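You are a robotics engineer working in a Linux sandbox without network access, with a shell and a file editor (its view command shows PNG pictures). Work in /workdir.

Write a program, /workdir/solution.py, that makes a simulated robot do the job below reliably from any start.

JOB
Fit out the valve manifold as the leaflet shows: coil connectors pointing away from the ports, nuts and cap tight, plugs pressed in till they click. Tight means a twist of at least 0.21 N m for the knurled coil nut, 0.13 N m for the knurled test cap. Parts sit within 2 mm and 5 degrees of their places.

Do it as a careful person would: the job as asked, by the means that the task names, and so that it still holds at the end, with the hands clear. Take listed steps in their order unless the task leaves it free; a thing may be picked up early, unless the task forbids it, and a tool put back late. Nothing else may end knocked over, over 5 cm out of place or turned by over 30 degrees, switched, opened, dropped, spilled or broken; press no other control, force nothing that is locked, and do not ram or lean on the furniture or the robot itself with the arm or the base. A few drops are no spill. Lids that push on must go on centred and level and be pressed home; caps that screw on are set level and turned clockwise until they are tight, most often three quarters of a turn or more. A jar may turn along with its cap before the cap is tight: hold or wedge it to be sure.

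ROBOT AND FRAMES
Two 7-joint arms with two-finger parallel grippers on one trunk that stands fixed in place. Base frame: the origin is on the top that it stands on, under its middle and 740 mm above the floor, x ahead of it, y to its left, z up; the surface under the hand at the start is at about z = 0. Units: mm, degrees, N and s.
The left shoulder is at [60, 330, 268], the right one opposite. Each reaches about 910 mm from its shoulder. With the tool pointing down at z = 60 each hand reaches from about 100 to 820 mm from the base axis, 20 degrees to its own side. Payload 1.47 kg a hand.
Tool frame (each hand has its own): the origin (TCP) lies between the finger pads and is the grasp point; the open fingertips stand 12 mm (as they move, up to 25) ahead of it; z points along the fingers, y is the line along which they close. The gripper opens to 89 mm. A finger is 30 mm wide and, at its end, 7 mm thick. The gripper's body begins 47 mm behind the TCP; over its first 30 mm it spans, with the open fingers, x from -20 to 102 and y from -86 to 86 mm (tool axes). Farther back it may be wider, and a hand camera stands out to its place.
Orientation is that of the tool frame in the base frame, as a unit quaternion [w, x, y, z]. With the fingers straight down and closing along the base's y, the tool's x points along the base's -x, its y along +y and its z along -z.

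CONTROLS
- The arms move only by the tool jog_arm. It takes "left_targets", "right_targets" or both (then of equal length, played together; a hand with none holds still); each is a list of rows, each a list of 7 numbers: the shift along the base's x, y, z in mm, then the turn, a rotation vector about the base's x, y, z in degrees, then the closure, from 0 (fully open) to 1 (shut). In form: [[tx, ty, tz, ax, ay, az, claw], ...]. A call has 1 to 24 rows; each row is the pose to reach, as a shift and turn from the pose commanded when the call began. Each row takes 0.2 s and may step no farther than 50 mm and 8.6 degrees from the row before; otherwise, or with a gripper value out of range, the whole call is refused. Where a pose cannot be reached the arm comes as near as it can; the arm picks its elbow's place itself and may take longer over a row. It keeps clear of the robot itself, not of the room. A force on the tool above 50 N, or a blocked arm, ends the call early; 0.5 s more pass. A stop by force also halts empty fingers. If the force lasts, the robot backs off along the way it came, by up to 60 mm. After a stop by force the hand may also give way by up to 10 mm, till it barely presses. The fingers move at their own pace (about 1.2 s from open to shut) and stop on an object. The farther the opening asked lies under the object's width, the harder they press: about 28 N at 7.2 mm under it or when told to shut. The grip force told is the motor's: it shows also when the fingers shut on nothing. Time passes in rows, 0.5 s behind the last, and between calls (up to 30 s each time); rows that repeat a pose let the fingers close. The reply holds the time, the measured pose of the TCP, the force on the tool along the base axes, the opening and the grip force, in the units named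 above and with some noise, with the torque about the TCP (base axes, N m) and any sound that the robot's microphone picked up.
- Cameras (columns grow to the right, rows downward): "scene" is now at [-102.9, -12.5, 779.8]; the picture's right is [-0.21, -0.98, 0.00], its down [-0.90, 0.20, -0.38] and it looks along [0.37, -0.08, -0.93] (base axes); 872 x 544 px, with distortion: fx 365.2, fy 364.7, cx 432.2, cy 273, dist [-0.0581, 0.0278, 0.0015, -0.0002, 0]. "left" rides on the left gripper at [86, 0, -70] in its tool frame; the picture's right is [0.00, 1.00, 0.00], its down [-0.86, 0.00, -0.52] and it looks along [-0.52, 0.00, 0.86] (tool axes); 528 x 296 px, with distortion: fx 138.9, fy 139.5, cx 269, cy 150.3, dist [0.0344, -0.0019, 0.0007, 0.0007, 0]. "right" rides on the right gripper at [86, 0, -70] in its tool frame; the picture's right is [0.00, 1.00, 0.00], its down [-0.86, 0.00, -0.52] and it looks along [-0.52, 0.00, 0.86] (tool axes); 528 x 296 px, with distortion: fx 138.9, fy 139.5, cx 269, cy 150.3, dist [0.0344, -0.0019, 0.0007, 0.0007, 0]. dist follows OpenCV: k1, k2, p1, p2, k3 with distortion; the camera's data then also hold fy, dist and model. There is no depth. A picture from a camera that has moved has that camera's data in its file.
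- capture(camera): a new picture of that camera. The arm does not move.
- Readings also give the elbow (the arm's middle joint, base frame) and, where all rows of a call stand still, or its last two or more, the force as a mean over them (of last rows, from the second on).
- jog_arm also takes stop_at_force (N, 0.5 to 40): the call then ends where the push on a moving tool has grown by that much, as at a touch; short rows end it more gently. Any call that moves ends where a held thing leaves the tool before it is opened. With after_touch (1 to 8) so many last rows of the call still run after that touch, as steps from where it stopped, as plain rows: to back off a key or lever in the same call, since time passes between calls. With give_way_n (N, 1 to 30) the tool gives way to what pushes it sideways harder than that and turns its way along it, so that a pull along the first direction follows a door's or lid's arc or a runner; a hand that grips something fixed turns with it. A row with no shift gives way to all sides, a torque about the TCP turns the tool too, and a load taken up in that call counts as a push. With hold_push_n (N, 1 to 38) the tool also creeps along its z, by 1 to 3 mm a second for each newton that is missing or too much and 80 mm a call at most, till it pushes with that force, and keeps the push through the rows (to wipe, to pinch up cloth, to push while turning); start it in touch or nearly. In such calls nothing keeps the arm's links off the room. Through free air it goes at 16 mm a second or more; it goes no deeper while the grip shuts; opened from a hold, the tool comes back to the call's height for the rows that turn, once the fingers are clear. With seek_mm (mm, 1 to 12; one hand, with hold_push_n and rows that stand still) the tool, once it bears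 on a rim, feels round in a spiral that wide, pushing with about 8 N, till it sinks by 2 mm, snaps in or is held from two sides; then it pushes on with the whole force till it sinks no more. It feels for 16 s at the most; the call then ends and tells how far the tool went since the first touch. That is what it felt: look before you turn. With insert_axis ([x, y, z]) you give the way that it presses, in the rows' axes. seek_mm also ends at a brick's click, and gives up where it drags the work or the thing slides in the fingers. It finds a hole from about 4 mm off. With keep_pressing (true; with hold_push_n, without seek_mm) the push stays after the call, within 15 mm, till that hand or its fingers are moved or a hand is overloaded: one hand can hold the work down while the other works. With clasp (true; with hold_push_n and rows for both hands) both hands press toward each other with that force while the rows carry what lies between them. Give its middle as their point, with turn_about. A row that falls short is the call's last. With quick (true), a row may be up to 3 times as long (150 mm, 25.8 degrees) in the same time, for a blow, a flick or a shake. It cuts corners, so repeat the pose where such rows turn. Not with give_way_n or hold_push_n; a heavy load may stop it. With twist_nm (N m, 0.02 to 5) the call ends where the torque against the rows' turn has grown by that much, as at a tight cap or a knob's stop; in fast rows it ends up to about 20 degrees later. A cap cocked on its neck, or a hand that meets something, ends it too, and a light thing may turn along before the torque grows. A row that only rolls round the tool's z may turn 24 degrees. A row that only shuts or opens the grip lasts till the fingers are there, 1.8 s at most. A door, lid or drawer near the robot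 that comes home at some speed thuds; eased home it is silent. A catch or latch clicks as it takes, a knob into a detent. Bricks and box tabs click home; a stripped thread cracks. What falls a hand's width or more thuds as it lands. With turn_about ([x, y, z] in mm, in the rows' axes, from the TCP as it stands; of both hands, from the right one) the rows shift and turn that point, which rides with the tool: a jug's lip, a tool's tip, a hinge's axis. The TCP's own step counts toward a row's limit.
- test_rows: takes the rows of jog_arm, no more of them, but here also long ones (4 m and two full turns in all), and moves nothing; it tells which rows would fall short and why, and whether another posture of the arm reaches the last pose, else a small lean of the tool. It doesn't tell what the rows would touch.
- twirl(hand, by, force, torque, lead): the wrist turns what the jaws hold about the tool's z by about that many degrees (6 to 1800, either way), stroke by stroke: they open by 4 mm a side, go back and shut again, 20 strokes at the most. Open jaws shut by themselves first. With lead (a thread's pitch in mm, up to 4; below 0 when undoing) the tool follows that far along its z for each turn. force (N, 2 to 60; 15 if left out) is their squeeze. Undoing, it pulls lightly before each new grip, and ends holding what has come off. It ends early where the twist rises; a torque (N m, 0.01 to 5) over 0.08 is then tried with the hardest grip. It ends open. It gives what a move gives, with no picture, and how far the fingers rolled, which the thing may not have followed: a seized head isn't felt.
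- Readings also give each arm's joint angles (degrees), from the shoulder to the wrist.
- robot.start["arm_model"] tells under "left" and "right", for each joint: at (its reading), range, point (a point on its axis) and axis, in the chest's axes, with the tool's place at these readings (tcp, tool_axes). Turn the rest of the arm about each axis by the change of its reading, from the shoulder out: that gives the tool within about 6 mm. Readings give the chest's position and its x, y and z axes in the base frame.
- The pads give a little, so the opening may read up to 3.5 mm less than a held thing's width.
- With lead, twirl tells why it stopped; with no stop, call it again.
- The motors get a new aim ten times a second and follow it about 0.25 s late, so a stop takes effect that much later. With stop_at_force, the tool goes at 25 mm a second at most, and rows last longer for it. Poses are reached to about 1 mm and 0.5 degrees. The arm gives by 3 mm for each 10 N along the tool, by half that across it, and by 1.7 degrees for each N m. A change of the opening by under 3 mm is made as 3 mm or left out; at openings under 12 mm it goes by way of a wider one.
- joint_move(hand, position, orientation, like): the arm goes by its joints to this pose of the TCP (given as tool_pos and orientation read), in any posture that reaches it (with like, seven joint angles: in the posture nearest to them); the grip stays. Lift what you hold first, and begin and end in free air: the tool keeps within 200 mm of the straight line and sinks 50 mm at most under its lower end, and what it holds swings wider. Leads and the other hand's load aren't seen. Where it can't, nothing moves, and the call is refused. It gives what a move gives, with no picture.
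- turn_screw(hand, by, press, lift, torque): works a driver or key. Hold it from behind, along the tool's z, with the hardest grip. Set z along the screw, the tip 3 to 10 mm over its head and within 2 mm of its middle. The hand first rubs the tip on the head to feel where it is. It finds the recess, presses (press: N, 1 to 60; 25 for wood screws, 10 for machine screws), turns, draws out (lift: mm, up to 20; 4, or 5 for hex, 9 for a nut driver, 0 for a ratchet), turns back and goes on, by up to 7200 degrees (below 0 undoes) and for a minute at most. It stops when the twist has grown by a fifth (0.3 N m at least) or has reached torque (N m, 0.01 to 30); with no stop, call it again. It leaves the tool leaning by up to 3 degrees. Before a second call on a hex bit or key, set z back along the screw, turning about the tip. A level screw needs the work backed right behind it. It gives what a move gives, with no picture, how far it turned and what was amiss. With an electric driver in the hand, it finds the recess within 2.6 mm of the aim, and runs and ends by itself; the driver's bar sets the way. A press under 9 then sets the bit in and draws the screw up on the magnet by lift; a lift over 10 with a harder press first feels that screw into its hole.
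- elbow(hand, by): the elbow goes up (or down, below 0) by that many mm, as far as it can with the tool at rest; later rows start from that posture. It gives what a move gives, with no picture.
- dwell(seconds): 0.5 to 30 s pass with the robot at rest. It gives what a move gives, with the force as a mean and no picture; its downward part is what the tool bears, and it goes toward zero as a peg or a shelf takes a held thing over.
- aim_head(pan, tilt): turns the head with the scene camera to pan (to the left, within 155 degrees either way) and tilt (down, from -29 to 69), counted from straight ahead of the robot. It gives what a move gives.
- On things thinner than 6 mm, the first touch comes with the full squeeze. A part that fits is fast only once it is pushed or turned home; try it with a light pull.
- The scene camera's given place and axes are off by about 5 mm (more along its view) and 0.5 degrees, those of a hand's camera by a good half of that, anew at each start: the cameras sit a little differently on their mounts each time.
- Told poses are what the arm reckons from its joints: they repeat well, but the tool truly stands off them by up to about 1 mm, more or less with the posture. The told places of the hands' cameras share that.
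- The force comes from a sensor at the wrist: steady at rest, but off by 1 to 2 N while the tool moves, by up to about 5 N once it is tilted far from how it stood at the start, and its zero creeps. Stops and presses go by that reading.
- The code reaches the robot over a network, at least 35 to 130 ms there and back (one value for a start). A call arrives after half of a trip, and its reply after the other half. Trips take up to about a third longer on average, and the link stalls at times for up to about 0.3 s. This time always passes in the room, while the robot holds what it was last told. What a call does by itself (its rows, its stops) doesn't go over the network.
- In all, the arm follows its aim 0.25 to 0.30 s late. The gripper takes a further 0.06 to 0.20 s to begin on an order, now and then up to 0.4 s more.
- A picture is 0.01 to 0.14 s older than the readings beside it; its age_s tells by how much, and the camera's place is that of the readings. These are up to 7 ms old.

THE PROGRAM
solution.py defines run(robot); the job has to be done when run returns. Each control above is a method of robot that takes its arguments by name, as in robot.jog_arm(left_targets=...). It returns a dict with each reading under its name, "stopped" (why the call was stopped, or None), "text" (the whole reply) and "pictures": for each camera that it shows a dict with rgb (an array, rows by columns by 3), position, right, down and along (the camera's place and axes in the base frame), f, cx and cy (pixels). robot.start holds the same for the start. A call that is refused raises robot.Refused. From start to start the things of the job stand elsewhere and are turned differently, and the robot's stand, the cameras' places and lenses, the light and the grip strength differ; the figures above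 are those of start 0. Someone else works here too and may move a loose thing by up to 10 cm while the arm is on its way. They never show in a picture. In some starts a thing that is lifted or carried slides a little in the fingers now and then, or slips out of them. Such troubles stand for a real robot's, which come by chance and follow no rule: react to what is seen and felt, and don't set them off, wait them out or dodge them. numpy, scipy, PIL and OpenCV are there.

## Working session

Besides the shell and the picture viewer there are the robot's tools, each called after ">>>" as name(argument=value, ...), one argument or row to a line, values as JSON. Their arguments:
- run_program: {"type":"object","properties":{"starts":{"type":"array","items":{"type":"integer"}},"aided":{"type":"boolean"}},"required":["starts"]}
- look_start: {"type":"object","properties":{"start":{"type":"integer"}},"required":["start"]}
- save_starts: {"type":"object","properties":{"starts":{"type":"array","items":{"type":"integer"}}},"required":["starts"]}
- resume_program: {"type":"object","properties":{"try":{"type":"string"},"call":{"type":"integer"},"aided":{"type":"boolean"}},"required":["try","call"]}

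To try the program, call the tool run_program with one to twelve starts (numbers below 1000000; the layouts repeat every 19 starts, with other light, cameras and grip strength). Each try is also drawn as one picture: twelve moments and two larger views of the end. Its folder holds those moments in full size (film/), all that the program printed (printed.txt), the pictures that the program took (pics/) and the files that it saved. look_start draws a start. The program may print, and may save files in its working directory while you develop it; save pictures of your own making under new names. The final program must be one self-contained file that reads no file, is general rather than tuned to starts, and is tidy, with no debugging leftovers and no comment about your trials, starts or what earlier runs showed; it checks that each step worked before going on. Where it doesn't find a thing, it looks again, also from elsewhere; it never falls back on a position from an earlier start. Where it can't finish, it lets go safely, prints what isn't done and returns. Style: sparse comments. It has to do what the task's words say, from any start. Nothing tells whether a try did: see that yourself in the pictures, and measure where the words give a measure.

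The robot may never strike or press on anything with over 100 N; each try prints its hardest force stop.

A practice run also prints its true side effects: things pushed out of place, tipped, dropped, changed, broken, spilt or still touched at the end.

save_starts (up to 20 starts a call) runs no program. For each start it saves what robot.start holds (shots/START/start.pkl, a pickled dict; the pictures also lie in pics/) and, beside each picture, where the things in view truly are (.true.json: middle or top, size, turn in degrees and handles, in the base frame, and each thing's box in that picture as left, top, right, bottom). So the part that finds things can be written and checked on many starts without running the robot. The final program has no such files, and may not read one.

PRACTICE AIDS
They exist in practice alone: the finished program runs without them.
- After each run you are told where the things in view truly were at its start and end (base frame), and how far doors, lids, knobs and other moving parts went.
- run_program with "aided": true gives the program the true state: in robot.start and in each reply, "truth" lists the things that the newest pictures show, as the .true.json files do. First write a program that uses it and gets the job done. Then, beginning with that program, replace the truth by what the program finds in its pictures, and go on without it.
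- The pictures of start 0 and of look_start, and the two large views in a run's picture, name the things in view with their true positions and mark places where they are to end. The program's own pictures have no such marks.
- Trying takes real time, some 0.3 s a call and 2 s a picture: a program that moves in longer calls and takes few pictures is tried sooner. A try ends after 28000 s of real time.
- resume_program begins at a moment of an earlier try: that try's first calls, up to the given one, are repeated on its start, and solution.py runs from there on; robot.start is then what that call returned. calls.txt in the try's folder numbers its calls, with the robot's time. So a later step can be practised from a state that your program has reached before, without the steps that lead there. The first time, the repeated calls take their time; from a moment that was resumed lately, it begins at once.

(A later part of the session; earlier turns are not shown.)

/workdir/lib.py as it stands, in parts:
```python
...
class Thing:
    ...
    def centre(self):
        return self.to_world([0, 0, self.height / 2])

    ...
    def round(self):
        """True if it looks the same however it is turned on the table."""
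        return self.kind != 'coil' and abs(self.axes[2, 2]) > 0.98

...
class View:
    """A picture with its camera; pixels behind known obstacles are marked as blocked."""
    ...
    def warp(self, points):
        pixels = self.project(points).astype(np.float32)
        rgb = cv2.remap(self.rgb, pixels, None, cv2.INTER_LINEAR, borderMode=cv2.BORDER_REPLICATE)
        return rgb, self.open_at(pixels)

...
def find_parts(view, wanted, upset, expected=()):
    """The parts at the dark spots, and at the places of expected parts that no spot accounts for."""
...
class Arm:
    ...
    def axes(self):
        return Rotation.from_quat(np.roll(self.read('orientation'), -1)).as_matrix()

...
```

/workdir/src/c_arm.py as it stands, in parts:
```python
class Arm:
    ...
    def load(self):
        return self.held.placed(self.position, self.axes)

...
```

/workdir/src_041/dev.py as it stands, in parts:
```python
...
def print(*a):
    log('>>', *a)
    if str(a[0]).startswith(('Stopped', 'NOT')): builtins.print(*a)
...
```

>>> run_program(
  starts=[94,95,96,97,98,99,100,101,102,103,104,105],
)

```text
start 94: the program ran to its end; ended at 845 s after 356 calls; force stops 0; side effects: none; picture: runs/042_start94/film.png
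truly, at the start (base frame, mm): solenoid coil middle [91.0, 108.0, 22.0], turned -168.0 degrees; solenoid coil middle [262.0, 318.0, 22.0], turned 146.0 degrees; solenoid coil middle [350.0, -13.0, 22.0], turned 169.0 degrees; knurled coil nut middle [362.0, 302.0, 8.0], turned -28.0 degrees; knurled coil nut middle [394.0, -92.0, 8.0], turned -51.0 degrees; knurled coil nut middle [162.0, 153.0, 8.0], turned 43.0 degrees; knurled test cap middle [401.0, 136.0, 10.0], turned 158.0 degrees; port plug middle [130.0, -143.0, 12.0], turned -158.0 degrees; port plug middle [142.0, -55.0, 12.0], turned -83.0 degrees; port plug middle [185.0, -60.0, 12.0], turned -104.0 degrees; port plug middle [290.0, -51.0, 12.0], turned 95.0 degrees; leaflet middle [578.0, 129.0, 133.0], turned -96.0 degrees; valve manifold middle [265.0, 150.0, 50.0], turned -90.0 degrees
truly, at the end (base frame, mm): solenoid coil middle [300.0, 88.0, 65.0], turned -90.0 degrees; solenoid coil middle [300.0, 150.0, 65.0], turned -90.0 degrees; solenoid coil middle [301.0, 212.0, 65.0], turned -90.0 degrees; knurled coil nut middle [291.0, 212.0, 95.0], turned 23.0 degrees; knurled coil nut middle [291.0, 150.0, 95.0], turned 65.0 degrees; knurled coil nut middle [291.0, 88.0, 95.0], turned 156.0 degrees; knurled test cap middle [233.0, 150.0, 61.0], turned 178.0 degrees; port plug middle [233.0, 224.0, 38.0], turned -155.0 degrees; port plug middle [233.0, 189.0, 38.0], turned 125.0 degrees; port plug middle [233.0, 76.0, 38.0], turned -88.0 degrees; port plug middle [233.0, 111.0, 38.0], turned 102.0 degrees; box of nitrile gloves middle [620.0, 680.0, 33.0], turned -84.0 degrees; insulating tape middle [600.0, -400.0, 10.0], turned -90.0 degrees

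start 95: the program ran to its end; ended at 880 s after 370 calls; force stops 0; side effects: none; picture: runs/042_start95/film.png
truly, at the start (base frame, mm): solenoid coil middle [294.0, 136.0, 22.0], turned 17.0 degrees; solenoid coil middle [99.0, 155.0, 22.0], turned 155.0 degrees; solenoid coil middle [291.0, 238.0, 22.0], turned -46.0 degrees; knurled coil nut middle [229.0, 130.0, 8.0], turned -145.0 degrees; knurled coil nut middle [319.0, -258.0, 8.0], turned -179.0 degrees; knurled coil nut middle [420.0, -47.0, 8.0], turned 40.0 degrees; knurled test cap middle [160.0, 66.0, 10.0], turned 12.0 degrees; port plug middle [189.0, -341.0, 12.0], turned 144.0 degrees; port plug middle [370.0, -229.0, 12.0], turned -57.0 degrees; port plug middle [168.0, -222.0, 12.0], turned 148.0 degrees; port plug middle [158.0, -118.0, 12.0], turned 162.0 degrees; leaflet middle [582.0, -68.0, 133.0], turned -87.0 degrees; valve manifold middle [265.0, -50.0, 50.0], turned -90.0 degrees
truly, at the end (base frame, mm): solenoid coil middle [301.0, -112.0, 65.0], turned -89.0 degrees; solenoid coil middle [301.0, -50.0, 65.0], turned -90.0 degrees; solenoid coil middle [301.0, 12.0, 65.0], turned -90.0 degrees; knurled coil nut middle [291.0, -50.0, 95.0], turned -81.0 degrees; knurled coil nut middle [291.0, 12.0, 95.0], turned -93.0 degrees; knurled coil nut middle [291.0, -112.0, 95.0], turned 168.0 degrees; knurled test cap middle [233.0, -50.0, 61.0], turned 92.0 degrees; port plug middle [233.0, 24.0, 38.0], turned -162.0 degrees; port plug middle [233.0, -11.0, 38.0], turned -14.0 degrees; port plug middle [233.0, -124.0, 38.0], turned -123.0 degrees; port plug middle [233.0, -89.0, 38.0], turned 152.0 degrees; insulating tape middle [600.0, -600.0, 10.0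], turned -90.0 degrees; box of nitrile gloves middle [620.0, 480.0, 33.0], turned -84.0 degrees

start 96: the program ran to its end; ended at 1006 s after 404 calls; force stops 0; side effects: none; picture: runs/042_start96/film.png
truly, at the start (base frame, mm): solenoid coil middle [438.0, -120.0, 22.0], turned -18.0 degrees; solenoid coil middle [162.0, 196.0, 22.0], turned 135.0 degrees; solenoid coil middle [296.0, 233.0, 22.0], turned -72.0 degrees; knurled coil nut middle [263.0, -339.0, 8.0], turned -36.0 degrees; knurled coil nut middle [175.0, -317.0, 8.0], turned -175.0 degrees; knurled coil nut middle [387.0, -300.0, 8.0], turned -114.0 degrees; knurled test cap middle [359.0, 86.0, 10.0], turned -96.0 degrees; port plug middle [151.0, 46.0, 12.0], turned -124.0 degrees; port plug middle [134.0, -202.0, 12.0], turned -158.0 degrees; port plug middle [178.0, -271.0, 12.0], turned -73.0 degrees; port plug middle [337.0, 132.0, 12.0], turned 149.0 degrees; leaflet middle [596.0, -68.0, 133.0], turned -93.0 degrees; valve manifold middle [265.0, -50.0, 50.0], turned -90.0 degrees
truly, at the end (base frame, mm): solenoid coil middle [300.0, -112.0, 65.0], turned -92.0 degrees; solenoid coil middle [300.0, -50.0, 65.0], turned -90.0 degrees; solenoid coil middle [301.0, 12.0, 65.0], turned -90.0 degrees; knurled coil nut middle [291.0, -50.0, 95.0], turned 91.0 degrees; knurled coil nut middle [291.0, -112.0, 95.0], turned -58.0 degrees; knurled coil nut middle [291.0, 12.0, 95.0], turned 10.0 degrees; knurled test cap middle [233.0, -50.0, 61.0], turned -113.0 degrees; port plug middle [233.0, 24.0, 38.0], turned -139.0 degrees; port plug middle [233.0, -11.0, 38.0], turned -87.0 degrees; port plug middle [233.0, -124.0, 38.0], turned -50.0 degrees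; port plug middle [233.0, -89.0, 38.0], turned 144.0 degrees; insulating tape middle [600.0, -600.0, 10.0], turned -90.0 degrees; box of nitrile gloves middle [620.0, 480.0, 33.0], turned -84.0 degrees

start 97: the program ran to its end; ended at 976 s after 397 calls; force stops 0; side effects: none; picture: runs/042_start97/film.png
truly, at the start (base frame, mm): solenoid coil middle [199.0, 344.0, 22.0], turned 76.0 degrees; solenoid coil middle [288.0, 144.0, 22.0], turned 91.0 degrees; solenoid coil middle [442.0, -48.0, 22.0], turned -79.0 degrees; knurled coil nut middle [386.0, -108.0, 8.0], turned 84.0 degrees; knurled coil nut middle [130.0, -159.0, 8.0], turned -7.0 degrees; knurled coil nut middle [355.0, -300.0, 8.0], turned 14.0 degrees; knurled test cap middle [424.0, 36.0, 10.0], turned 112.0 degrees; port plug middle [369.0, -1.0, 12.0], turned -29.0 degrees; port plug middle [104.0, -11.0, 12.0], turned -47.0 degrees; port plug middle [321.0, -445.0, 12.0], turned 157.0 degrees; port plug middle [363.0, 89.0, 12.0], turned 78.0 degrees; valve manifold middle [265.0, -50.0, 50.0], turned -90.0 degrees; leaflet middle [588.0, -49.0, 133.0], turned -89.0 degrees; box of nitrile gloves middle [620.0, 480.0, 33.0], turned -84.0 degrees
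truly, at the end (base frame, mm): solenoid coil middle [300.0, -112.0, 65.0], turned -91.0 degrees; solenoid coil middle [300.0, -50.0, 65.0], turned -90.0 degrees; solenoid coil middle [300.0, 12.0, 65.0], turned -90.0 degrees; knurled coil nut middle [291.0, -50.0, 95.0], turned -121.0 degrees; knurled coil nut middle [291.0, -112.0, 95.0], turned 53.0 degrees; knurled coil nut middle [291.0, 12.0, 95.0], turned 128.0 degrees; knurled test cap middle [233.0, -50.0, 61.0], turned 35.0 degrees; port plug middle [233.0, 24.0, 38.0], turned -12.0 degrees; port plug middle [233.0, -11.0, 38.0], turned 86.0 degrees; port plug middle [233.0, -89.0, 38.0], turned -125.0 degrees; port plug middle [233.0, -124.0, 38.0], turned 73.0 degrees; insulating tape middle [600.0, -600.0, 10.0], turned -90.0 degrees; box of nitrile gloves middle [620.0, 480.0, 33.0], turned -84.0 degrees

start 98: the program ran to its end; ended at 875 s after 369 calls; force stops 0; side effects: none; picture: runs/042_start98/film.png
truly, at the start (base frame, mm): solenoid coil middle [101.0, 122.0, 22.0], turned 79.0 degrees; solenoid coil middle [409.0, 152.0, 22.0], turned -122.0 degrees; solenoid coil middle [274.0, 373.0, 22.0], turned -157.0 degrees; knurled coil nut middle [231.0, -250.0, 8.0], turned 173.0 degrees; knurled coil nut middle [369.0, -172.0, 8.0], turned -107.0 degrees; knurled coil nut middle [431.0, -235.0, 8.0], turned -64.0 degrees; knurled test cap middle [315.0, 286.0, 10.0], turned 144.0 degrees; port plug middle [161.0, -302.0, 12.0], turned -178.0 degrees; port plug middle [312.0, -314.0, 12.0], turned 23.0 degrees; port plug middle [113.0, 39.0, 12.0], turned 15.0 degrees; port plug middle [263.0, -102.0, 12.0], turned 146.0 degrees; leaflet middle [577.0,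 -9.0, 133.0], turned -88.0 degrees; valve manifold middle [265.0, 50.0, 50.0], turned -90.0 degrees
truly, at the end (base frame, mm): solenoid coil middle [301.0, 112.0, 65.0], turned -91.0 degrees; solenoid coil middle [301.0, 50.0, 65.0], turned -91.0 degrees; solenoid coil middle [301.0, -12.0, 65.0], turned -91.0 degrees; knurled coil nut middle [291.0, -12.0, 95.0], turned -83.0 degrees; knurled coil nut middle [291.0, 112.0, 95.0], turned -33.0 degrees; knurled coil nut middle [291.0, 50.0, 95.0], turned 142.0 degrees; knurled test cap middle [233.0, 50.0, 61.0], turned 158.0 degrees; port plug middle [233.0, 124.0, 38.0], turned -96.0 degrees; port plug middle [233.0, 89.0, 38.0], turned 73.0 degrees; port plug middle [233.0, -24.0, 38.0], turned -95.0 degrees; port plug middle [233.0, 11.0, 38.0], turned 132.0 degrees; box of nitrile gloves middle [620.0, 580.0, 33.0], turned -84.0 degrees; insulating tape middle [600.0, -500.0, 10.0], turned -90.0 degrees

start 99: the program ran to its end; ended at 937 s after 399 calls; force stops 0; side effects: none; picture: runs/042_start99/film.png
truly, at the start (base frame, mm): solenoid coil middle [216.0, 433.0, 22.0], turned 140.0 degrees; solenoid coil middle [117.0, 201.0, 22.0], turned 134.0 degrees; solenoid coil middle [402.0, 183.0, 22.0], turned -26.0 degrees; knurled coil nut middle [142.0, 73.0, 8.0], turned 48.0 degrees; knurled coil nut middle [376.0, -160.0, 8.0], turned -5.0 degrees; knurled coil nut middle [266.0, -54.0, 8.0], turned -101.0 degrees; knurled test cap middle [286.0, 414.0, 10.0], turned -108.0 degrees; port plug middle [404.0, 49.0, 12.0], turned 145.0 degrees; port plug middle [74.0, 102.0, 12.0], turned 12.0 degrees; port plug middle [77.0, -36.0, 12.0], turned 117.0 degrees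; port plug middle [86.0, -115.0, 12.0], turned -146.0 degrees; leaflet middle [564.0, 194.0, 133.0], turned -85.0 degrees; valve manifold middle [265.0, 150.0, 50.0], turned -90.0 degrees
truly, at the end (base frame, mm): solenoid coil middle [301.0, 88.0, 65.0], turned -90.0 degrees; solenoid coil middle [301.0, 150.0, 65.0], turned -90.0 degrees; solenoid coil middle [301.0, 212.0, 65.0], turned -90.0 degrees; knurled coil nut middle [291.0, 88.0, 95.0], turned -147.0 degrees; knurled coil nut middle [291.0, 150.0, 95.0], turned 89.0 degrees; knurled coil nut middle [291.0, 212.0, 95.0], turned 8.0 degrees; knurled test cap middle [233.0, 150.0, 61.0], turned -126.0 degrees; port plug middle [233.0, 224.0, 38.0], turned 154.0 degrees; port plug middle [233.0, 189.0, 38.0], turned 74.0 degrees; port plug middle [233.0, 76.0, 38.0], turned 154.0 degrees; port plug middle [233.0, 111.0, 38.0], turned 172.0 degrees; box of nitrile gloves middle [620.0, 680.0, 33.0], turned -84.0 degrees; insulating tape middle [600.0, -400.0, 10.0], turned -90.0 degrees

start 100: the program ran to its end; ended at 1135 s after 478 calls; force stops 0; side effects: none; picture: runs/042_start100/film.png
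truly, at the start (base frame, mm): solenoid coil middle [371.0, 242.0, 22.0], turned -8.0 degrees; solenoid coil middle [124.0, 148.0, 22.0], turned 142.0 degrees; solenoid coil middle [393.0, 338.0, 22.0], turned -149.0 degrees; knurled coil nut middle [427.0, -14.0, 8.0], turned -68.0 degrees; knurled coil nut middle [261.0, -247.0, 8.0], turned 62.0 degrees; knurled coil nut middle [140.0, -67.0, 8.0], turned 130.0 degrees; knurled test cap middle [262.0, 212.0, 10.0], turned 135.0 degrees; port plug middle [231.0, -184.0, 12.0], turned 123.0 degrees; port plug middle [113.0, -15.0, 12.0], turned 118.0 degrees; port plug middle [384.0, -126.0, 12.0], turned 28.0 degrees; port plug middle [158.0, -263.0, 12.0], turned 128.0 degrees; leaflet middle [593.0, -30.0, 133.0], turned -92.0 degrees; valve manifold middle [265.0, 50.0, 50.0], turned -90.0 degrees; box of nitrile gloves middle [620.0, 580.0, 33.0], turned -84.0 degrees
truly, at the end (base frame, mm): solenoid coil middle [300.0, 113.0, 65.0], turned -90.0 degrees; solenoid coil middle [300.0, 50.0, 65.0], turned -89.0 degrees; solenoid coil middle [301.0, -12.0, 65.0], turned -90.0 degrees; knurled coil nut middle [291.0, 50.0, 95.0], turned 66.0 degrees; knurled coil nut middle [291.0, 112.0, 95.0], turned -161.0 degrees; knurled coil nut middle [291.0, -12.0, 95.0], turned -17.0 degrees; knurled test cap middle [233.0, 50.0, 61.0], turned 136.0 degrees; port plug middle [233.0, 124.0, 38.0], turned 151.0 degrees; port plug middle [233.0, 89.0, 38.0], turned -87.0 degrees; port plug middle [233.0, -24.0, 38.0], turned 57.0 degrees; port plug middle [233.0, 11.0, 38.0], turned 157.0 degrees; box of nitrile gloves middle [620.0, 580.0, 33.0], turned -84.0 degrees; insulating tape middle [600.0, -500.0, 10.0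], turned -90.0 degrees

start 101: the program ran to its end; ended at 2580 s after 748 calls; force stops 0; side effects: none; picture: runs/042_start101/film.png
truly, at the start (base frame, mm): solenoid coil middle [136.0, 654.0, 22.0], turned 126.0 degrees; solenoid coil middle [251.0, 617.0, 22.0], turned -38.0 degrees; solenoid coil middle [9.0, 488.0, 22.0], turned 103.0 degrees; knurled coil nut middle [5.0, 125.0, 8.0], turned 125.0 degrees; knurled coil nut middle [95.0, 232.0, 8.0], turned -162.0 degrees; knurled coil nut middle [190.0, 9.0, 8.0], turned 93.0 degrees; knurled test cap middle [337.0, 446.0, 10.0], turned -6.0 degrees; port plug middle [344.0, 84.0, 12.0], turned 19.0 degrees; port plug middle [81.0, -50.0, 12.0], turned 40.0 degrees; port plug middle [262.0, -38.0, 12.0], turned 58.0 degrees; port plug middle [340.0, 388.0, 12.0], turned -48.0 degrees; leaflet middle [544.0, 323.0, 133.0], turned -87.0 degrees; insulating tape middle [550.0, -250.0, 10.0], turned -90.0 degrees
truly, at the end (base frame, mm): solenoid coil middle [251.0, 362.0, 65.0], turned -90.0 degrees; solenoid coil middle [251.0, 300.0, 65.0], turned -90.0 degrees; solenoid coil middle [-99.0, 321.0, 29.0], turned 173.0 degrees; knurled coil nut middle [5.0, 125.0, 8.0], turned 125.0 degrees; knurled coil nut middle [95.0, 232.0, 8.0], turned -162.0 degrees; knurled coil nut middle [190.0, 9.0, 8.0], turned 93.0 degrees; knurled test cap middle [337.0, 446.0, 10.0], turned -6.0 degrees; port plug middle [344.0, 84.0, 12.0], turned 19.0 degrees; port plug middle [81.0, -50.0, 12.0], turned 40.0 degrees; port plug middle [262.0, -38.0, 12.0], turned 58.0 degrees; port plug middle [340.0, 388.0, 12.0], turned -48.0 degrees; box of nitrile gloves middle [570.0, 830.0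, 33.0], turned -84.0 degrees; leaflet middle [544.0, 323.0, 133.0], turned -87.0 degrees; valve manifold middle [215.0, 300.0, 50.0], turned -90.0 degrees
Stopped: no coil was found that a hand can take. Not done: grey coil, grey nut, grey nut, grey nut, yellow cap, red plug, blue plug, yellow plug, yellow plug

start 102: the program ran to its end; ended at 842 s after 365 calls; force stops 0; side effects: none; picture: runs/042_start102/film.png
truly, at the start (base frame, mm): solenoid coil middle [90.0, -94.0, 22.0], turned -92.0 degrees; solenoid coil middle [441.0, 79.0, 22.0], turned 1.0 degrees; solenoid coil middle [364.0, 125.0, 22.0], turned -48.0 degrees; knurled coil nut middle [324.0, -538.0, 8.0], turned 150.0 degrees; knurled coil nut middle [387.0, -161.0, 8.0], turned -95.0 degrees; knurled coil nut middle [426.0, -260.0, 8.0], turned -115.0 degrees; knurled test cap middle [331.0, 209.0, 10.0], turned 129.0 degrees; port plug middle [160.0, -142.0, 12.0], turned -65.0 degrees; port plug middle [386.0, -353.0, 12.0], turned -116.0 degrees; port plug middle [296.0, -309.0, 12.0], turned 62.0 degrees; port plug middle [59.0, -159.0, 12.0], turned -166.0 degrees; valve manifold middle [265.0, -150.0, 50.0], turned -90.0 degrees; leaflet middle [577.0, -181.0, 133.0], turned -93.0 degrees
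truly, at the end (base frame, mm): solenoid coil middle [301.0, -212.0, 65.0], turned -90.0 degrees; solenoid coil middle [301.0, -150.0, 65.0], turned -90.0 degrees; solenoid coil middle [300.0, -88.0, 65.0], turned -90.0 degrees; knurled coil nut middle [291.0, -212.0, 95.0], turned -72.0 degrees; knurled coil nut middle [291.0, -88.0, 95.0], turned 39.0 degrees; knurled coil nut middle [291.0, -150.0, 95.0], turned -85.0 degrees; knurled test cap middle [233.0, -150.0, 61.0], turned 120.0 degrees; port plug middle [233.0, -76.0, 38.0], turned -73.0 degrees; port plug middle [233.0, -111.0, 38.0], turned -61.0 degrees; port plug middle [233.0, -189.0, 38.0], turned 97.0 degrees; port plug middle [233.0, -224.0, 38.0], turned -100.0 degrees; insulating tape middle [600.0, -700.0, 10.0], turned -90.0 degrees

start 103: the program ran to its end; ended at 951 s after 424 calls; force stops 0; side effects: none; picture: runs/042_start103/film.png
truly, at the start (base frame, mm): solenoid coil middle [225.0, -311.0, 22.0], turned 49.0 degrees; solenoid coil middle [249.0, 299.0, 22.0], turned 134.0 degrees; solenoid coil middle [376.0, 76.0, 22.0], turned 15.0 degrees; knurled coil nut middle [309.0, -474.0, 8.0], turned 26.0 degrees; knurled coil nut middle [323.0, -269.0, 8.0], turned 129.0 degrees; knurled coil nut middle [429.0, -149.0, 8.0], turned -142.0 degrees; knurled test cap middle [434.0, -14.0, 10.0], turned -68.0 degrees; port plug middle [372.0, -74.0, 12.0], turned -15.0 degrees; port plug middle [476.0, -419.0, 12.0], turned 30.0 degrees; port plug middle [403.0, -214.0, 12.0], turned -137.0 degrees; port plug middle [423.0, -80.0, 12.0], turned -157.0 degrees; leaflet middle [583.0, -133.0, 133.0], turned -91.0 degrees; valve manifold middle [265.0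, -100.0, 50.0], turned -90.0 degrees; insulating tape middle [600.0, -650.0, 10.0], turned -90.0 degrees
truly, at the end (base frame, mm): solenoid coil middle [300.0, -162.0, 65.0], turned -90.0 degrees; solenoid coil middle [300.0, -100.0, 65.0], turned -90.0 degrees; solenoid coil middle [300.0, -38.0, 65.0], turned -90.0 degrees; knurled coil nut middle [291.0, -162.0, 95.0], turned 146.0 degrees; knurled coil nut middle [291.0, -38.0, 95.0], turned -121.0 degrees; knurled coil nut middle [291.0, -100.0, 95.0], turned -134.0 degrees; knurled test cap middle [233.0, -100.0, 61.0], turned 159.0 degrees; port plug middle [233.0, -26.0, 38.0], turned 6.0 degrees; port plug middle [233.0, -61.0, 38.0], turned 100.0 degrees; port plug middle [233.0, -139.0, 38.0], turned -94.0 degrees; port plug middle [233.0, -174.0, 38.0], turned 141.0 degrees; insulating tape middle [600.0, -650.0, 10.0], turned -90.0 degrees; box of nitrile gloves middle [620.0, 430.0, 33.0], turned -84.0 degrees

start 104: the program ran to its end; ended at 1038 s after 425 calls; force stops 0; side effects: none; picture: runs/042_start104/film.png
truly, at the start (base frame, mm): solenoid coil middle [319.0, 322.0, 22.0], turned 24.0 degrees; solenoid coil middle [117.0, 70.0, 22.0], turned 96.0 degrees; solenoid coil middle [424.0, 304.0, 22.0], turned -49.0 degrees; knurled coil nut middle [274.0, -173.0, 8.0], turned 149.0 degrees; knurled coil nut middle [442.0, 60.0, 8.0], turned -136.0 degrees; knurled coil nut middle [89.0, -143.0, 8.0], turned -98.0 degrees; knurled test cap middle [164.0, 193.0, 10.0], turned -84.0 degrees; port plug middle [305.0, -228.0, 12.0], turned 154.0 degrees; port plug middle [108.0, -14.0, 12.0], turned -132.0 degrees; port plug middle [355.0, -312.0,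 12.0], turned 27.0 degrees; port plug middle [141.0, -205.0, 12.0], turned 132.0 degrees; valve manifold middle [265.0, 50.0, 50.0], turned -90.0 degrees; leaflet middle [599.0, 158.0, 133.0], turned -89.0 degrees
truly, at the end (base frame, mm): solenoid coil middle [301.0, 112.0, 65.0], turned -90.0 degrees; solenoid coil middle [301.0, 50.0, 65.0], turned -90.0 degrees; solenoid coil middle [301.0, -12.0, 65.0], turned -90.0 degrees; knurled coil nut middle [291.0, 112.0, 95.0], turned -107.0 degrees; knurled coil nut middle [291.0, 50.0, 95.0], turned 73.0 degrees; knurled coil nut middle [291.0, -12.0, 95.0], turned 31.0 degrees; knurled test cap middle [233.0, 50.0, 61.0], turned -25.0 degrees; port plug middle [233.0, 124.0, 38.0], turned 169.0 degrees; port plug middle [233.0, 89.0, 38.0], turned -133.0 degrees; port plug middle [233.0, 11.0, 38.0], turned 86.0 degrees; port plug middle [233.0, -24.0, 38.0], turned -154.0 degrees; box of nitrile gloves middle [620.0, 580.0, 33.0], turned -84.0 degrees; insulating tape middle [600.0, -500.0, 10.0], turned -90.0 degrees

start 105: the program ran to its end; ended at 1119 s after 470 calls; force stops 0; side effects: none; picture: runs/042_start105/film.png
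truly, at the start (base frame, mm): solenoid coil middle [429.0, 340.0, 22.0], turned -24.0 degrees; solenoid coil middle [26.0, 99.0, 22.0], turned 142.0 degrees; solenoid coil middle [405.0, 197.0, 22.0], turned -60.0 degrees; knurled coil nut middle [52.0, -192.0, 8.0], turned 22.0 degrees; knurled coil nut middle [385.0, -364.0, 8.0], turned -4.0 degrees; knurled coil nut middle [225.0, -369.0, 8.0], turned 165.0 degrees; knurled test cap middle [192.0, 274.0, 10.0], turned 167.0 degrees; port plug middle [401.0, -73.0, 12.0], turned -21.0 degrees; port plug middle [264.0, -216.0, 12.0], turned -116.0 degrees; port plug middle [316.0, -419.0, 12.0], turned -54.0 degrees; port plug middle [350.0, -277.0, 12.0], turned -126.0 degrees; leaflet middle [587.0, -58.0, 133.0], turned -94.0 degrees; valve manifold middle [265.0, -50.0, 50.0], turned -90.0 degrees
truly, at the end (base frame, mm): solenoid coil middle [301.0, -112.0, 65.0], turned -90.0 degrees; solenoid coil middle [301.0, -50.0, 65.0], turned -89.0 degrees; solenoid coil middle [301.0, 12.0, 65.0], turned -90.0 degrees; knurled coil nut middle [291.0, -112.0, 95.0], turned -125.0 degrees; knurled coil nut middle [291.0, 12.0, 95.0], turned 128.0 degrees; knurled coil nut middle [291.0, -50.0, 95.0], turned -60.0 degrees; knurled test cap middle [233.0, -50.0, 61.0], turned -157.0 degrees; port plug middle [233.0, 24.0, 38.0], turned -17.0 degrees; port plug middle [233.0, -11.0, 38.0], turned -76.0 degrees; port plug middle [233.0, -89.0, 38.0], turned 19.0 degrees; port plug middle [233.0, -124.0, 38.0], turned -87.0 degrees; insulating tape middle [600.0, -600.0, 10.0], turned -90.0 degrees; box of nitrile gloves middle [620.0, 480.0, 33.0], turned -84.0 degrees
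```

View /workdir/runs/042_start101/film.png

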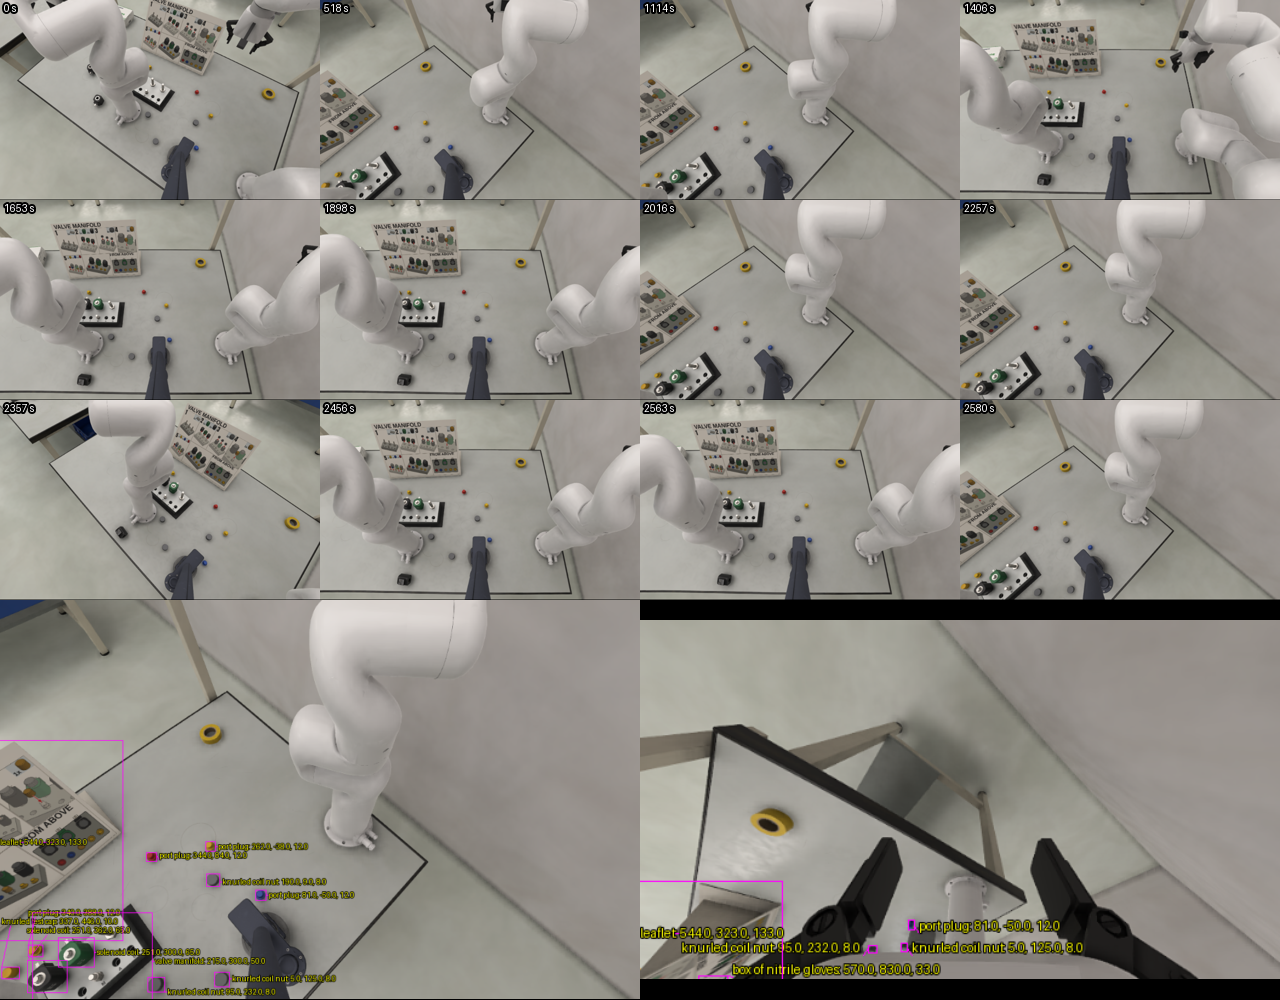

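View /workdir/runs/042_start104/film.png

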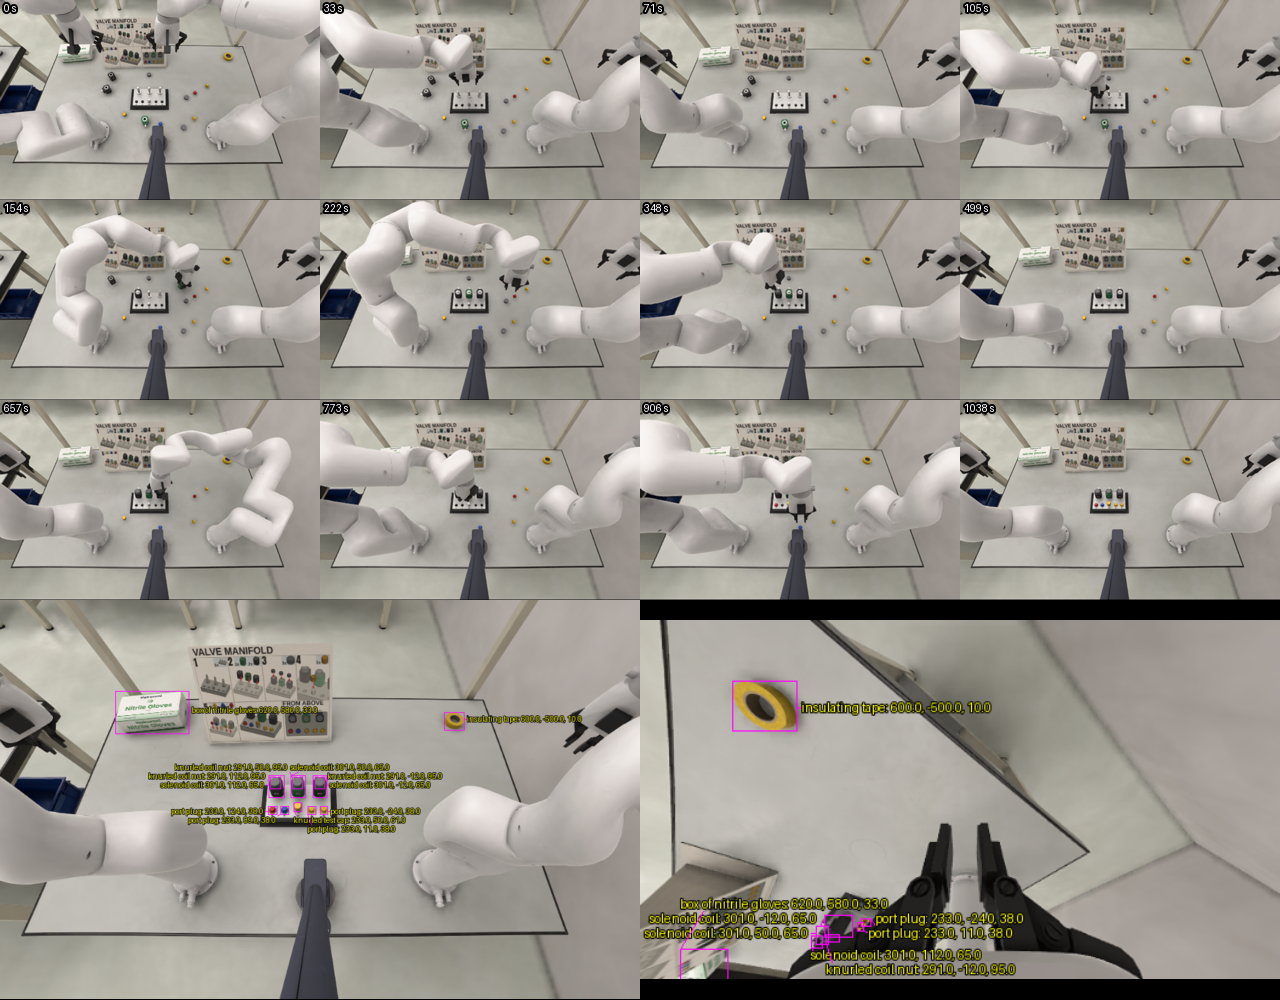

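```bash
cd /workdir; cp solution.py solution_042_final.py; cp -r src src_042; ls runs/042_start101 runs/042_start101/pics | head -40; sed -n 1,140p runs/042_start101/calls.txt | cut -c1-200
```

```text
runs/042_start101:
calls.txt
film
film.png
pics
printed.txt
solution.py

runs/042_start101/pics:
000_left.json
000_left.png
000_right.json
000_right.png
000_scene.json
000_scene.png
007_scene.json
007_scene.png
009_scene.json
009_scene.png
012_left.json
012_left.png
014_left.json
014_left.png
017_left.json
017_left.png
019_left.json
019_left.png
022_left.json
022_left.png
029_right.json
029_right.png
031_right.json
031_right.png
034_right.json
034_right.png
036_right.json
036_right.png
039_right.json
039_right.png
044_scene.json
1 5.0 s jog_arm
2 9.6 s jog_arm
3 14.1 s jog_arm
4 15.6 s aim_head
5 15.6 s capture
6 18.0 s aim_head
7 18.1 s capture
8 24.0 s jog_arm
9 24.0 s capture
10 27.6 s jog_arm
11 27.6 s capture
12 29.8 s jog_arm
13 29.9 s capture
14 33.5 s jog_arm
15 33.5 s capture
16 35.7 s jog_arm
17 35.8 s capture
18 40.0 s jog_arm
19 43.1 s jog_arm
20 47.7 s jog_arm
21 51.2 s jog_arm
22 51.3 s capture
23 55.6 s jog_arm
24 55.7 s capture
25 57.9 s jog_arm
26 57.9 s capture
27 61.5 s jog_arm
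28 61.6 s capture
29 63.8 s jog_arm
30 63.8 s capture
31 68.5 s jog_arm
32 71.5 s jog_arm
33 72.6 s aim_head
34 72.6 s capture
35 78.3 s test_rows
36 78.3 s test_rows
37 79.7 s jog_arm
38 84.7 s jog_arm
39 84.7 s capture
40 89.5 s jog_arm
41 94.3 s jog_arm
42 94.3 s capture
43 97.8 s test_rows
44 99.4 s jog_arm
45 99.4 s capture
46 102.7 s jog_arm
47 104.0 s jog_arm
48 105.5 s jog_arm
49 106.5 s jog_arm
50 106.5 s capture
51 112.2 s jog_arm
52 116.2 s jog_arm
53 116.5 s test_rows
54 116.6 s test_rows
55 118.1 s jog_arm
56 122.0 s jog_arm
57 122.1 s capture
58 126.9 s jog_arm
59 126.9 s capture
60 131.7 s jog_arm
61 131.7 s capture
62 137.1 s jog_arm
63 138.5 s jog_arm
64 143.0 s jog_arm
65 147.6 s jog_arm
66 147.7 s capture
67 148.8 s jog_arm
68 150.4 s jog_arm
69 157.6 s jog_arm
70 158.7 s jog_arm
71 160.2 s jog_arm
72 161.6 s jog_arm
73 164.9 s jog_arm
74 167.4 s joint_move
75 167.8 s test_rows
76 167.9 s test_rows
77 169.0 s jog_arm
78 172.2 s jog_arm
79 172.3 s capture
80 176.1 s jog_arm
81 176.1 s capture
82 179.5 s jog_arm
83 179.5 s capture
84 184.9 s jog_arm
85 186.8 s jog_arm
86 190.7 s jog_arm
87 190.8 s capture
88 191.9 s jog_arm
89 196.7 s jog_arm
90 197.7 s jog_arm
91 199.0 s jog_arm
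92 202.2 s jog_arm
93 205.0 s joint_move
94 206.0 s aim_head
95 206.1 s capture
96 213.3 s test_rows
97 216.9 s test_rows
98 220.6 s test_rows
99 223.9 s test_rows
100 227.8 s test_rows
101 231.2 s test_rows
102 234.7 s test_rows
103 237.6 s test_rows
104 240.9 s test_rows
105 244.1 s test_rows
106 246.7 s test_rows
107 249.8 s test_rows
108 253.1 s test_rows
109 256.2 s test_rows
110 258.9 s test_rows
111 262.4 s test_rows
112 265.0 s test_rows
113 268.1 s test_rows
114 270.7 s test_rows
115 273.8 s test_rows
116 276.5 s test_rows
117 279.4 s test_rows
118 282.4 s test_rows
119 284.6 s test_rows
120 286.9 s jog_arm
121 287.0 s capture
122 289.4 s test_rows
123 291.6 s jog_arm
124 291.6 s test_rows
125 294.5 s test_rows
126 297.1 s test_rows
127 300.0 s test_rows
128 302.6 s test_rows
129 305.0 s test_rows
130 306.7 s test_rows
131 309.2 s test_rows
132 311.5 s test_rows
133 313.8 s test_rows
134 315.7 s test_rows
135 317.4 s test_rows
136 319.3 s test_rows
137 322.4 s jog_arm
138 322.5 s capture
139 326.8 s jog_arm
140 326.9 s capture
```

```bash
cd /workdir && ls runs/042_start101/pics/*.png | head -50 | xargs -n1 basename | tr '\n' ' '; python - <<'E'
import glob,json,cv2,numpy as np,os
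fs=sorted(glob.glob('runs/042_start101/pics/*.png'))
sel=[f for f in fs if 44<=int(os.path.basename(f)[:3])<=200][:20]
tiles=[]
for f in sel:
    im=cv2.resize(cv2.imread(f),(440,247))
    j=json.load(open(f[:-4]+'.json'))
    cv2.putText(im,os.path.basename(f)+' '+str(np.round(j['position']).astype(int).tolist()),(3,14),0,0.45,(0,0,255),1)
    tiles.append(im)
while len(tiles)%4: tiles.append(np.zeros_like(tiles[0]))
cv2.imwrite('/tmp/m.png',np.vstack([np.hstack(tiles[i:i+4]) for i in range(0,len(tiles),4)]))
E
```

```text
000_left.png 000_right.png 000_scene.png 007_scene.png 009_scene.png 012_left.png 014_left.png 017_left.png 019_left.png 022_left.png 029_right.png 031_right.png 034_right.png 036_right.png 039_right.png 044_scene.png 051_left.png 055_left.png 059_left.png 065_left.png 074_left.png 076_left.png 079_left.png 085_left.png 100_left.png 102_left.png 105_left.png 110_left.png 119_scene.png 150_left.png 170_left.png 172_left.png 174_left.png 179_right.png 182_right.png 184_right.png 186_right.png 191_scene.png 193_scene.png 195_scene.png 197_scene.png 199_left.png 201_left.png 203_left.png 206_left.png 210_right.png 212_right.png 215_right.png 217_right.png 221_scene.png 
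```

View /tmp/m.png

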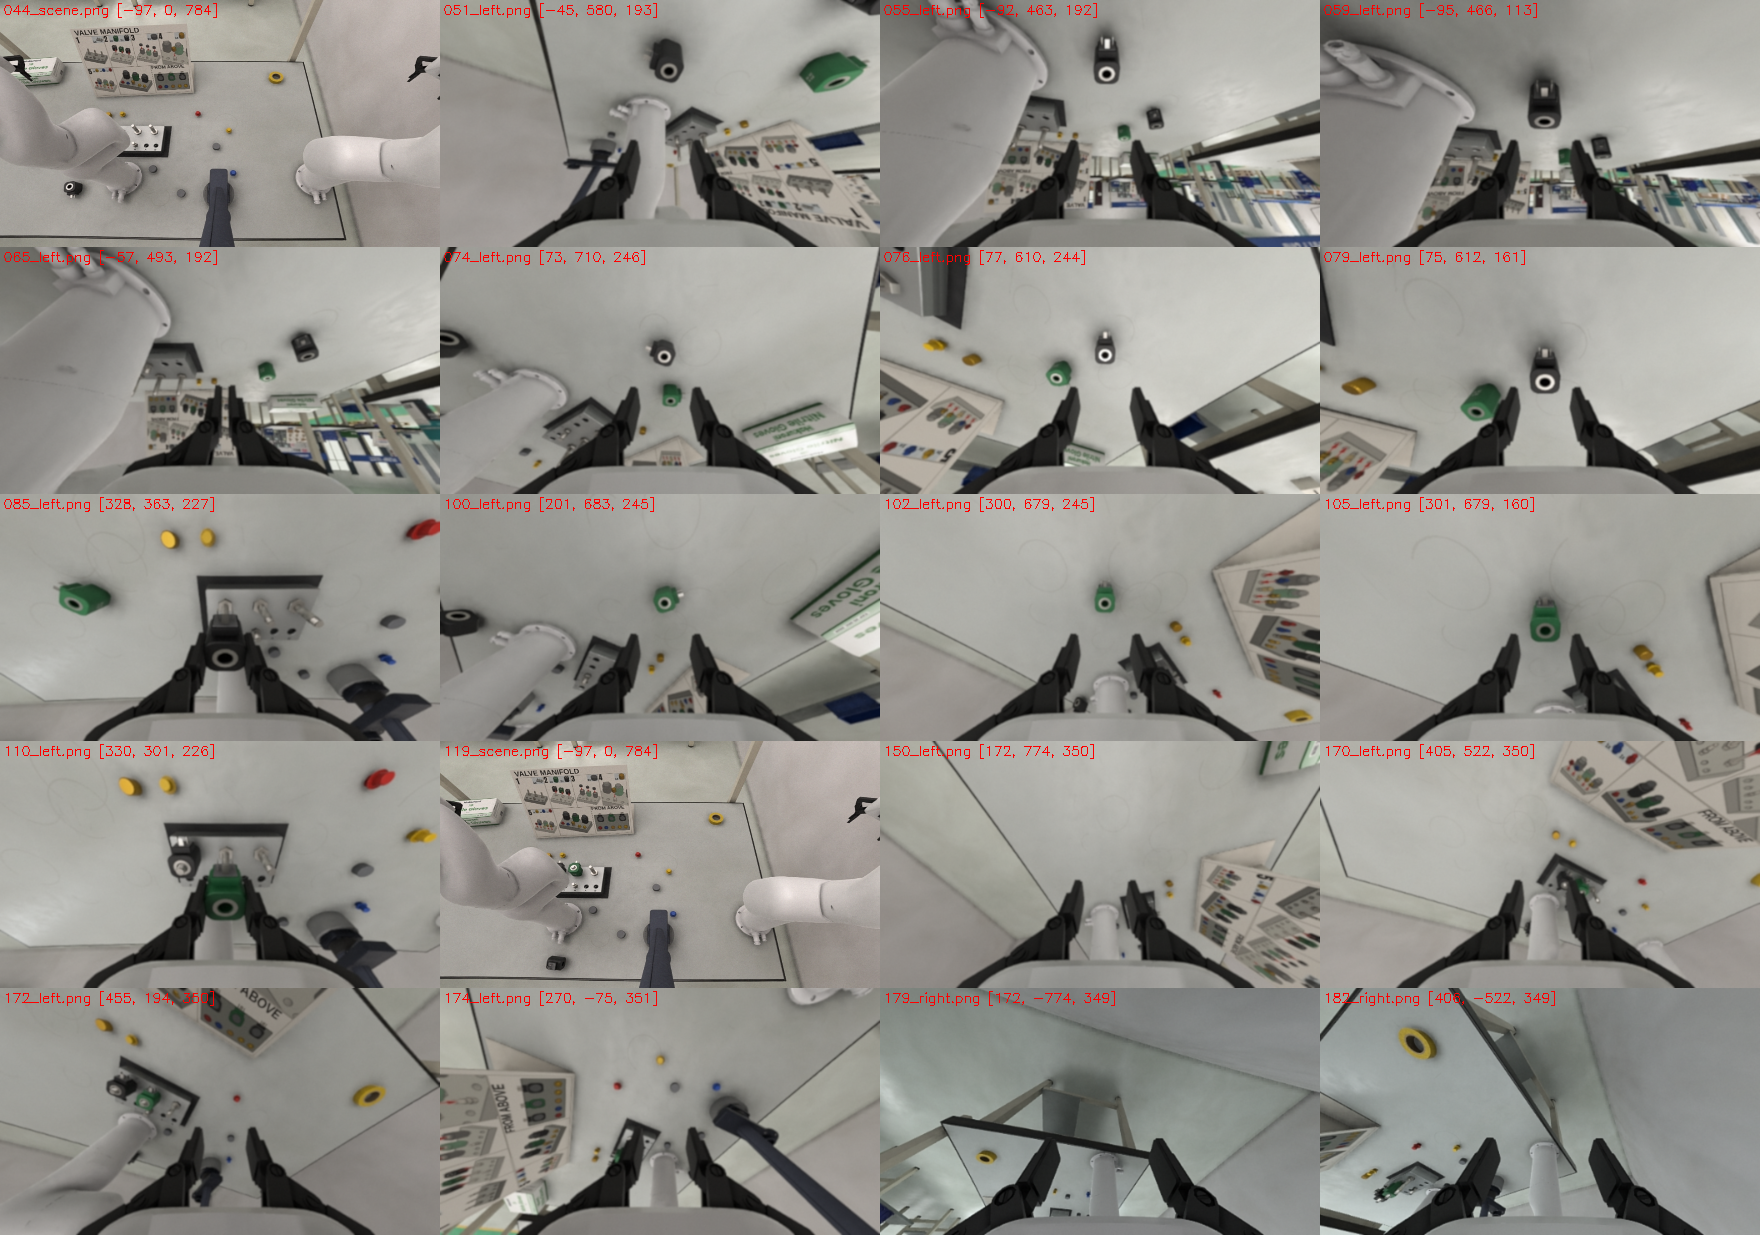

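```bash
cd /workdir && cat src/dev.py; cat sub.py; python - <<'E'
import pickle,glob,json,numpy as np
from PIL import Image
import lib as L
st=pickle.load(open(sorted(glob.glob('shots/*/start.pkl'))[0],'rb'))
print(st['arm_model']['left']['range'], st['arm_model']['left']['point'][0])
j=json.load(open('runs/042_start101/pics/119_scene.json'))
print({k:v for k,v in j.items()})
pic={k:(np.array(v) if isinstance(v,list) else v) for k,v in j.items()}
pic['rgb']=np.array(Image.open('runs/042_start101/pics/119_scene.png').convert('RGB'))
v=L.View(pic)
for y in (0,150,321,500):
    xs=np.arange(-220,-60,5.)
    rgb,seen=v.warp(np.c_[xs,np.full(len(xs),y),0*xs][None])
    print(y,[int(x) for x,c in zip(xs,rgb[0].min(1)) if c<0.6])
for up in (set(),{'coil'}):
  for p in L.find_parts(v,['coil'],up):
    print(up,p.kind,p.colour,p.centre.round(),round(p.score,2),p.axes[2].round(2))
E
```

```text
# ---------------------------------------------------------------- development harness
import builtins, pickle, time, traceback, zlib
np.set_printoptions(suppress=True, precision=1, linewidth=220)
_out = open('out.txt', 'w')
def log(*a): builtins.print(*a, file=_out, flush=True)
def print(*a):
    log('>>', *a)
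    if str(a[0]).startswith(('Stopped', 'NOT')): builtins.print(*a)
class Spy:
    def __init__(s, robot):
        s._r = robot; s.start = robot.start; s.Refused = robot.Refused; s.last = dict(robot.start); s.pics = []; s.n = 0; s.t0 = time.time()
    def __getattr__(s, name):
        def f(**k):
            t = time.time(); s.n += 1
            try: r = getattr(s._r, name)(**k)
            except s.Refused as e:
                log('#%d' % s.n, name, 'REFUSED', e); raise
            if name == 'capture':
                s.pics.append({**{a: b for a, b in s.last.items() if a not in ('pictures', 'arm_model', 'text', 'truth')}, **r, 'n': s.n})
                log('#%d' % s.n, 'capture', k['camera'], 'pic', len(s.pics) - 1)
                if 'truth' in r and k['camera'] != 'scene':
                    P = np.array(s.last[k['camera'] + '_tool_pos'])
                    for t in r['truth']:
                        if norm(P[:2] - t['centre'][:2]) < 30 and 'manifold' not in t['name']: log('   truth', t['name'], t['centre'], 'rel', t['centre'] - P, 'yaw', t['yaw'], 'tilt', t['tilt'], t['foot_top_z'])
            elif name == 'aim_head':
                log('#%d' % s.n, 'head', k)
            elif name == 'test_rows':
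                log('#%d' % s.n, 'test', list(k)[0][0], r['text'].replace(' hand would fall short', '').replace('the arm would ', '').replace(' mm and 0.0 degrees', '')[:260])
            else:
                s.last = r
                h = k.get('hand') or ('left' if 'left_targets' in k else 'right')
                q = r[h + '_orientation']; R = Rotation.from_quat(np.roll(q, -1)).as_matrix()
                e = Rotation.from_matrix(R @ DOWN).as_euler('ZYX', degrees=True)
                log('#%d' % s.n, name[:3], h[0], 't%.0f' % r['clock'], r[h + '_tool_pos'], 'yaw %.1f tilt %.1f' % tuple(e[:2]), 'F', r.get(h + '_mean force') or r[h + '_ft_force'], 'Mz', r[h + '_moment'][2], 'w', r[h + '_width'],
                    'q', np.round(r[h + '_joint angles']).astype(int).tolist(), {a: b for a, b in k.items() if 'targets' not in a and a not in ('hand', 'position', 'orientation', 'like', 'turn_about')} or '', r.get('heard') or '', (r['stopped'] or '')[:100], r.get('fingers rolled', ''))
            return r
        return f
    def dump(s):
        open('log.pkz', 'wb').write(zlib.compress(pickle.dumps(s.pics), 1)); log('real time %.0f' % (time.time() - s.t0))
def posture(t): return 'up=%s yaw %.0f' % (np.round(t.axes[2], 2), bearing(t.axes[:, 1]) - 90)
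def hook(cls, name, before=None, after=None):
    old = getattr(cls, name)
    def f(*a, **k):
        if before: before(*a, **k)
        r = old(*a, **k)
        if after: after(r, *a, **k)
        return r
    setattr(cls, name, f)
hook(Fitter, 'grasp', lambda s, m: print('move', m.part.kind, m.part.colour, m.arm.side, round(m.cost, 2), m.pick, m.place, m.stroke, m.home, '' if m.part.upright else posture(m.part)))
hook(Fitter, 'examine', after=lambda p, s, a, e: print('hover', p.kind, p.colour, '%.2f' % p.score, p.centre, posture(p), p.centre - e.centre))
hook(Bench, 'track_manifold', after=lambda r, s, a: print('track', '%.2f' % s.manifold.score, s.manifold.origin, '%.1f' % s.manifold.yaw))
hook(Bench, 'calibrate', after=lambda r, s, a: print('calib', '%.2f' % r.score, r.origin, '%.1f' % r.yaw, a.camera_error))
hook(Bench, 'note', after=lambda r, s, v: log('   loose', ' '.join('%s%s%s(%d,%d)%.2f' % (p.colour[:4], p.kind[:2], '' if p.upright else '~', *p.centre[:2], p.score) for p in s.loose)))
for _n in ('slide', 'press', 'start_thread'):
    hook(Fitter, _n, lambda s, a, g, *r: print('touch', a.position - g[:3]), lambda r, s, a, g, *x: print('in', a.position - g[:3], a.heard))
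hook(Fitter, 'tighten', after=lambda r, s, a, g, *x: print('tight', a.position - g[:3]))
def _init(s, *a): Exception.__init__(s, *a); print('MISHAP', *a)
Mishap.__init__ = _init
_run = run
def run(robot):
    spy = Spy(robot)
    try: _run(spy)
    except Exception:
        log(traceback.format_exc()); builtins.print(traceback.format_exc()[-300:])
    spy.dump()
def sub(f,*pairs):
    s=open(f).read()
    for a,b in pairs:
        assert s.count(a)==1,(f,a,s.count(a))
        s=s.replace(a,b)
    open(f,'w').write(s)
[[-175.0, 175.0], [-116.0, 118.0], [-175.0, 175.0], [-3.0, 181.0], [-175.0, 175.0], [-95.0, 178.0], [-175.0, 175.0]] [60.0, 330.0, 0.0]
{'position': [-96.6, 0.0, 783.8], 'right': [0.0012, -1.0, 0.0], 'down': [-0.8989, -0.0011, -0.4381], 'along': [0.4381, 0.0005, -0.8989], 'f': 444.7, 'cx': 432.2, 'cy': 273.0, 'fy': 444.1, 'dist': [-0.0581, 0.0278, 0.0015, -0.0002, 0], 'model': 'radial', 'age_s': 0.08}
0 [-220, -215, -210, -205, -200, -195, -190, -185, -180, -175, -170, -165, -160, -155, -150, -145, -140, -135, -130, -125, -120, -115, -110, -105, -100, -95, -90, -85, -80, -75, -70, -65]
150 [-155, -150]
321 [-150, -120, -115, -110, -105, -100, -95, -90, -85, -80]
500 [-150]
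set() coil green [252. 312.  22.] 0.65 [0. 0. 1.]
{'coil'} coil grey [-102.  318.   19.] 0.76 [1. 0. 0.]
{'coil'} coil green [252. 312.  22.] 0.65 [0. 0. 1.]
```

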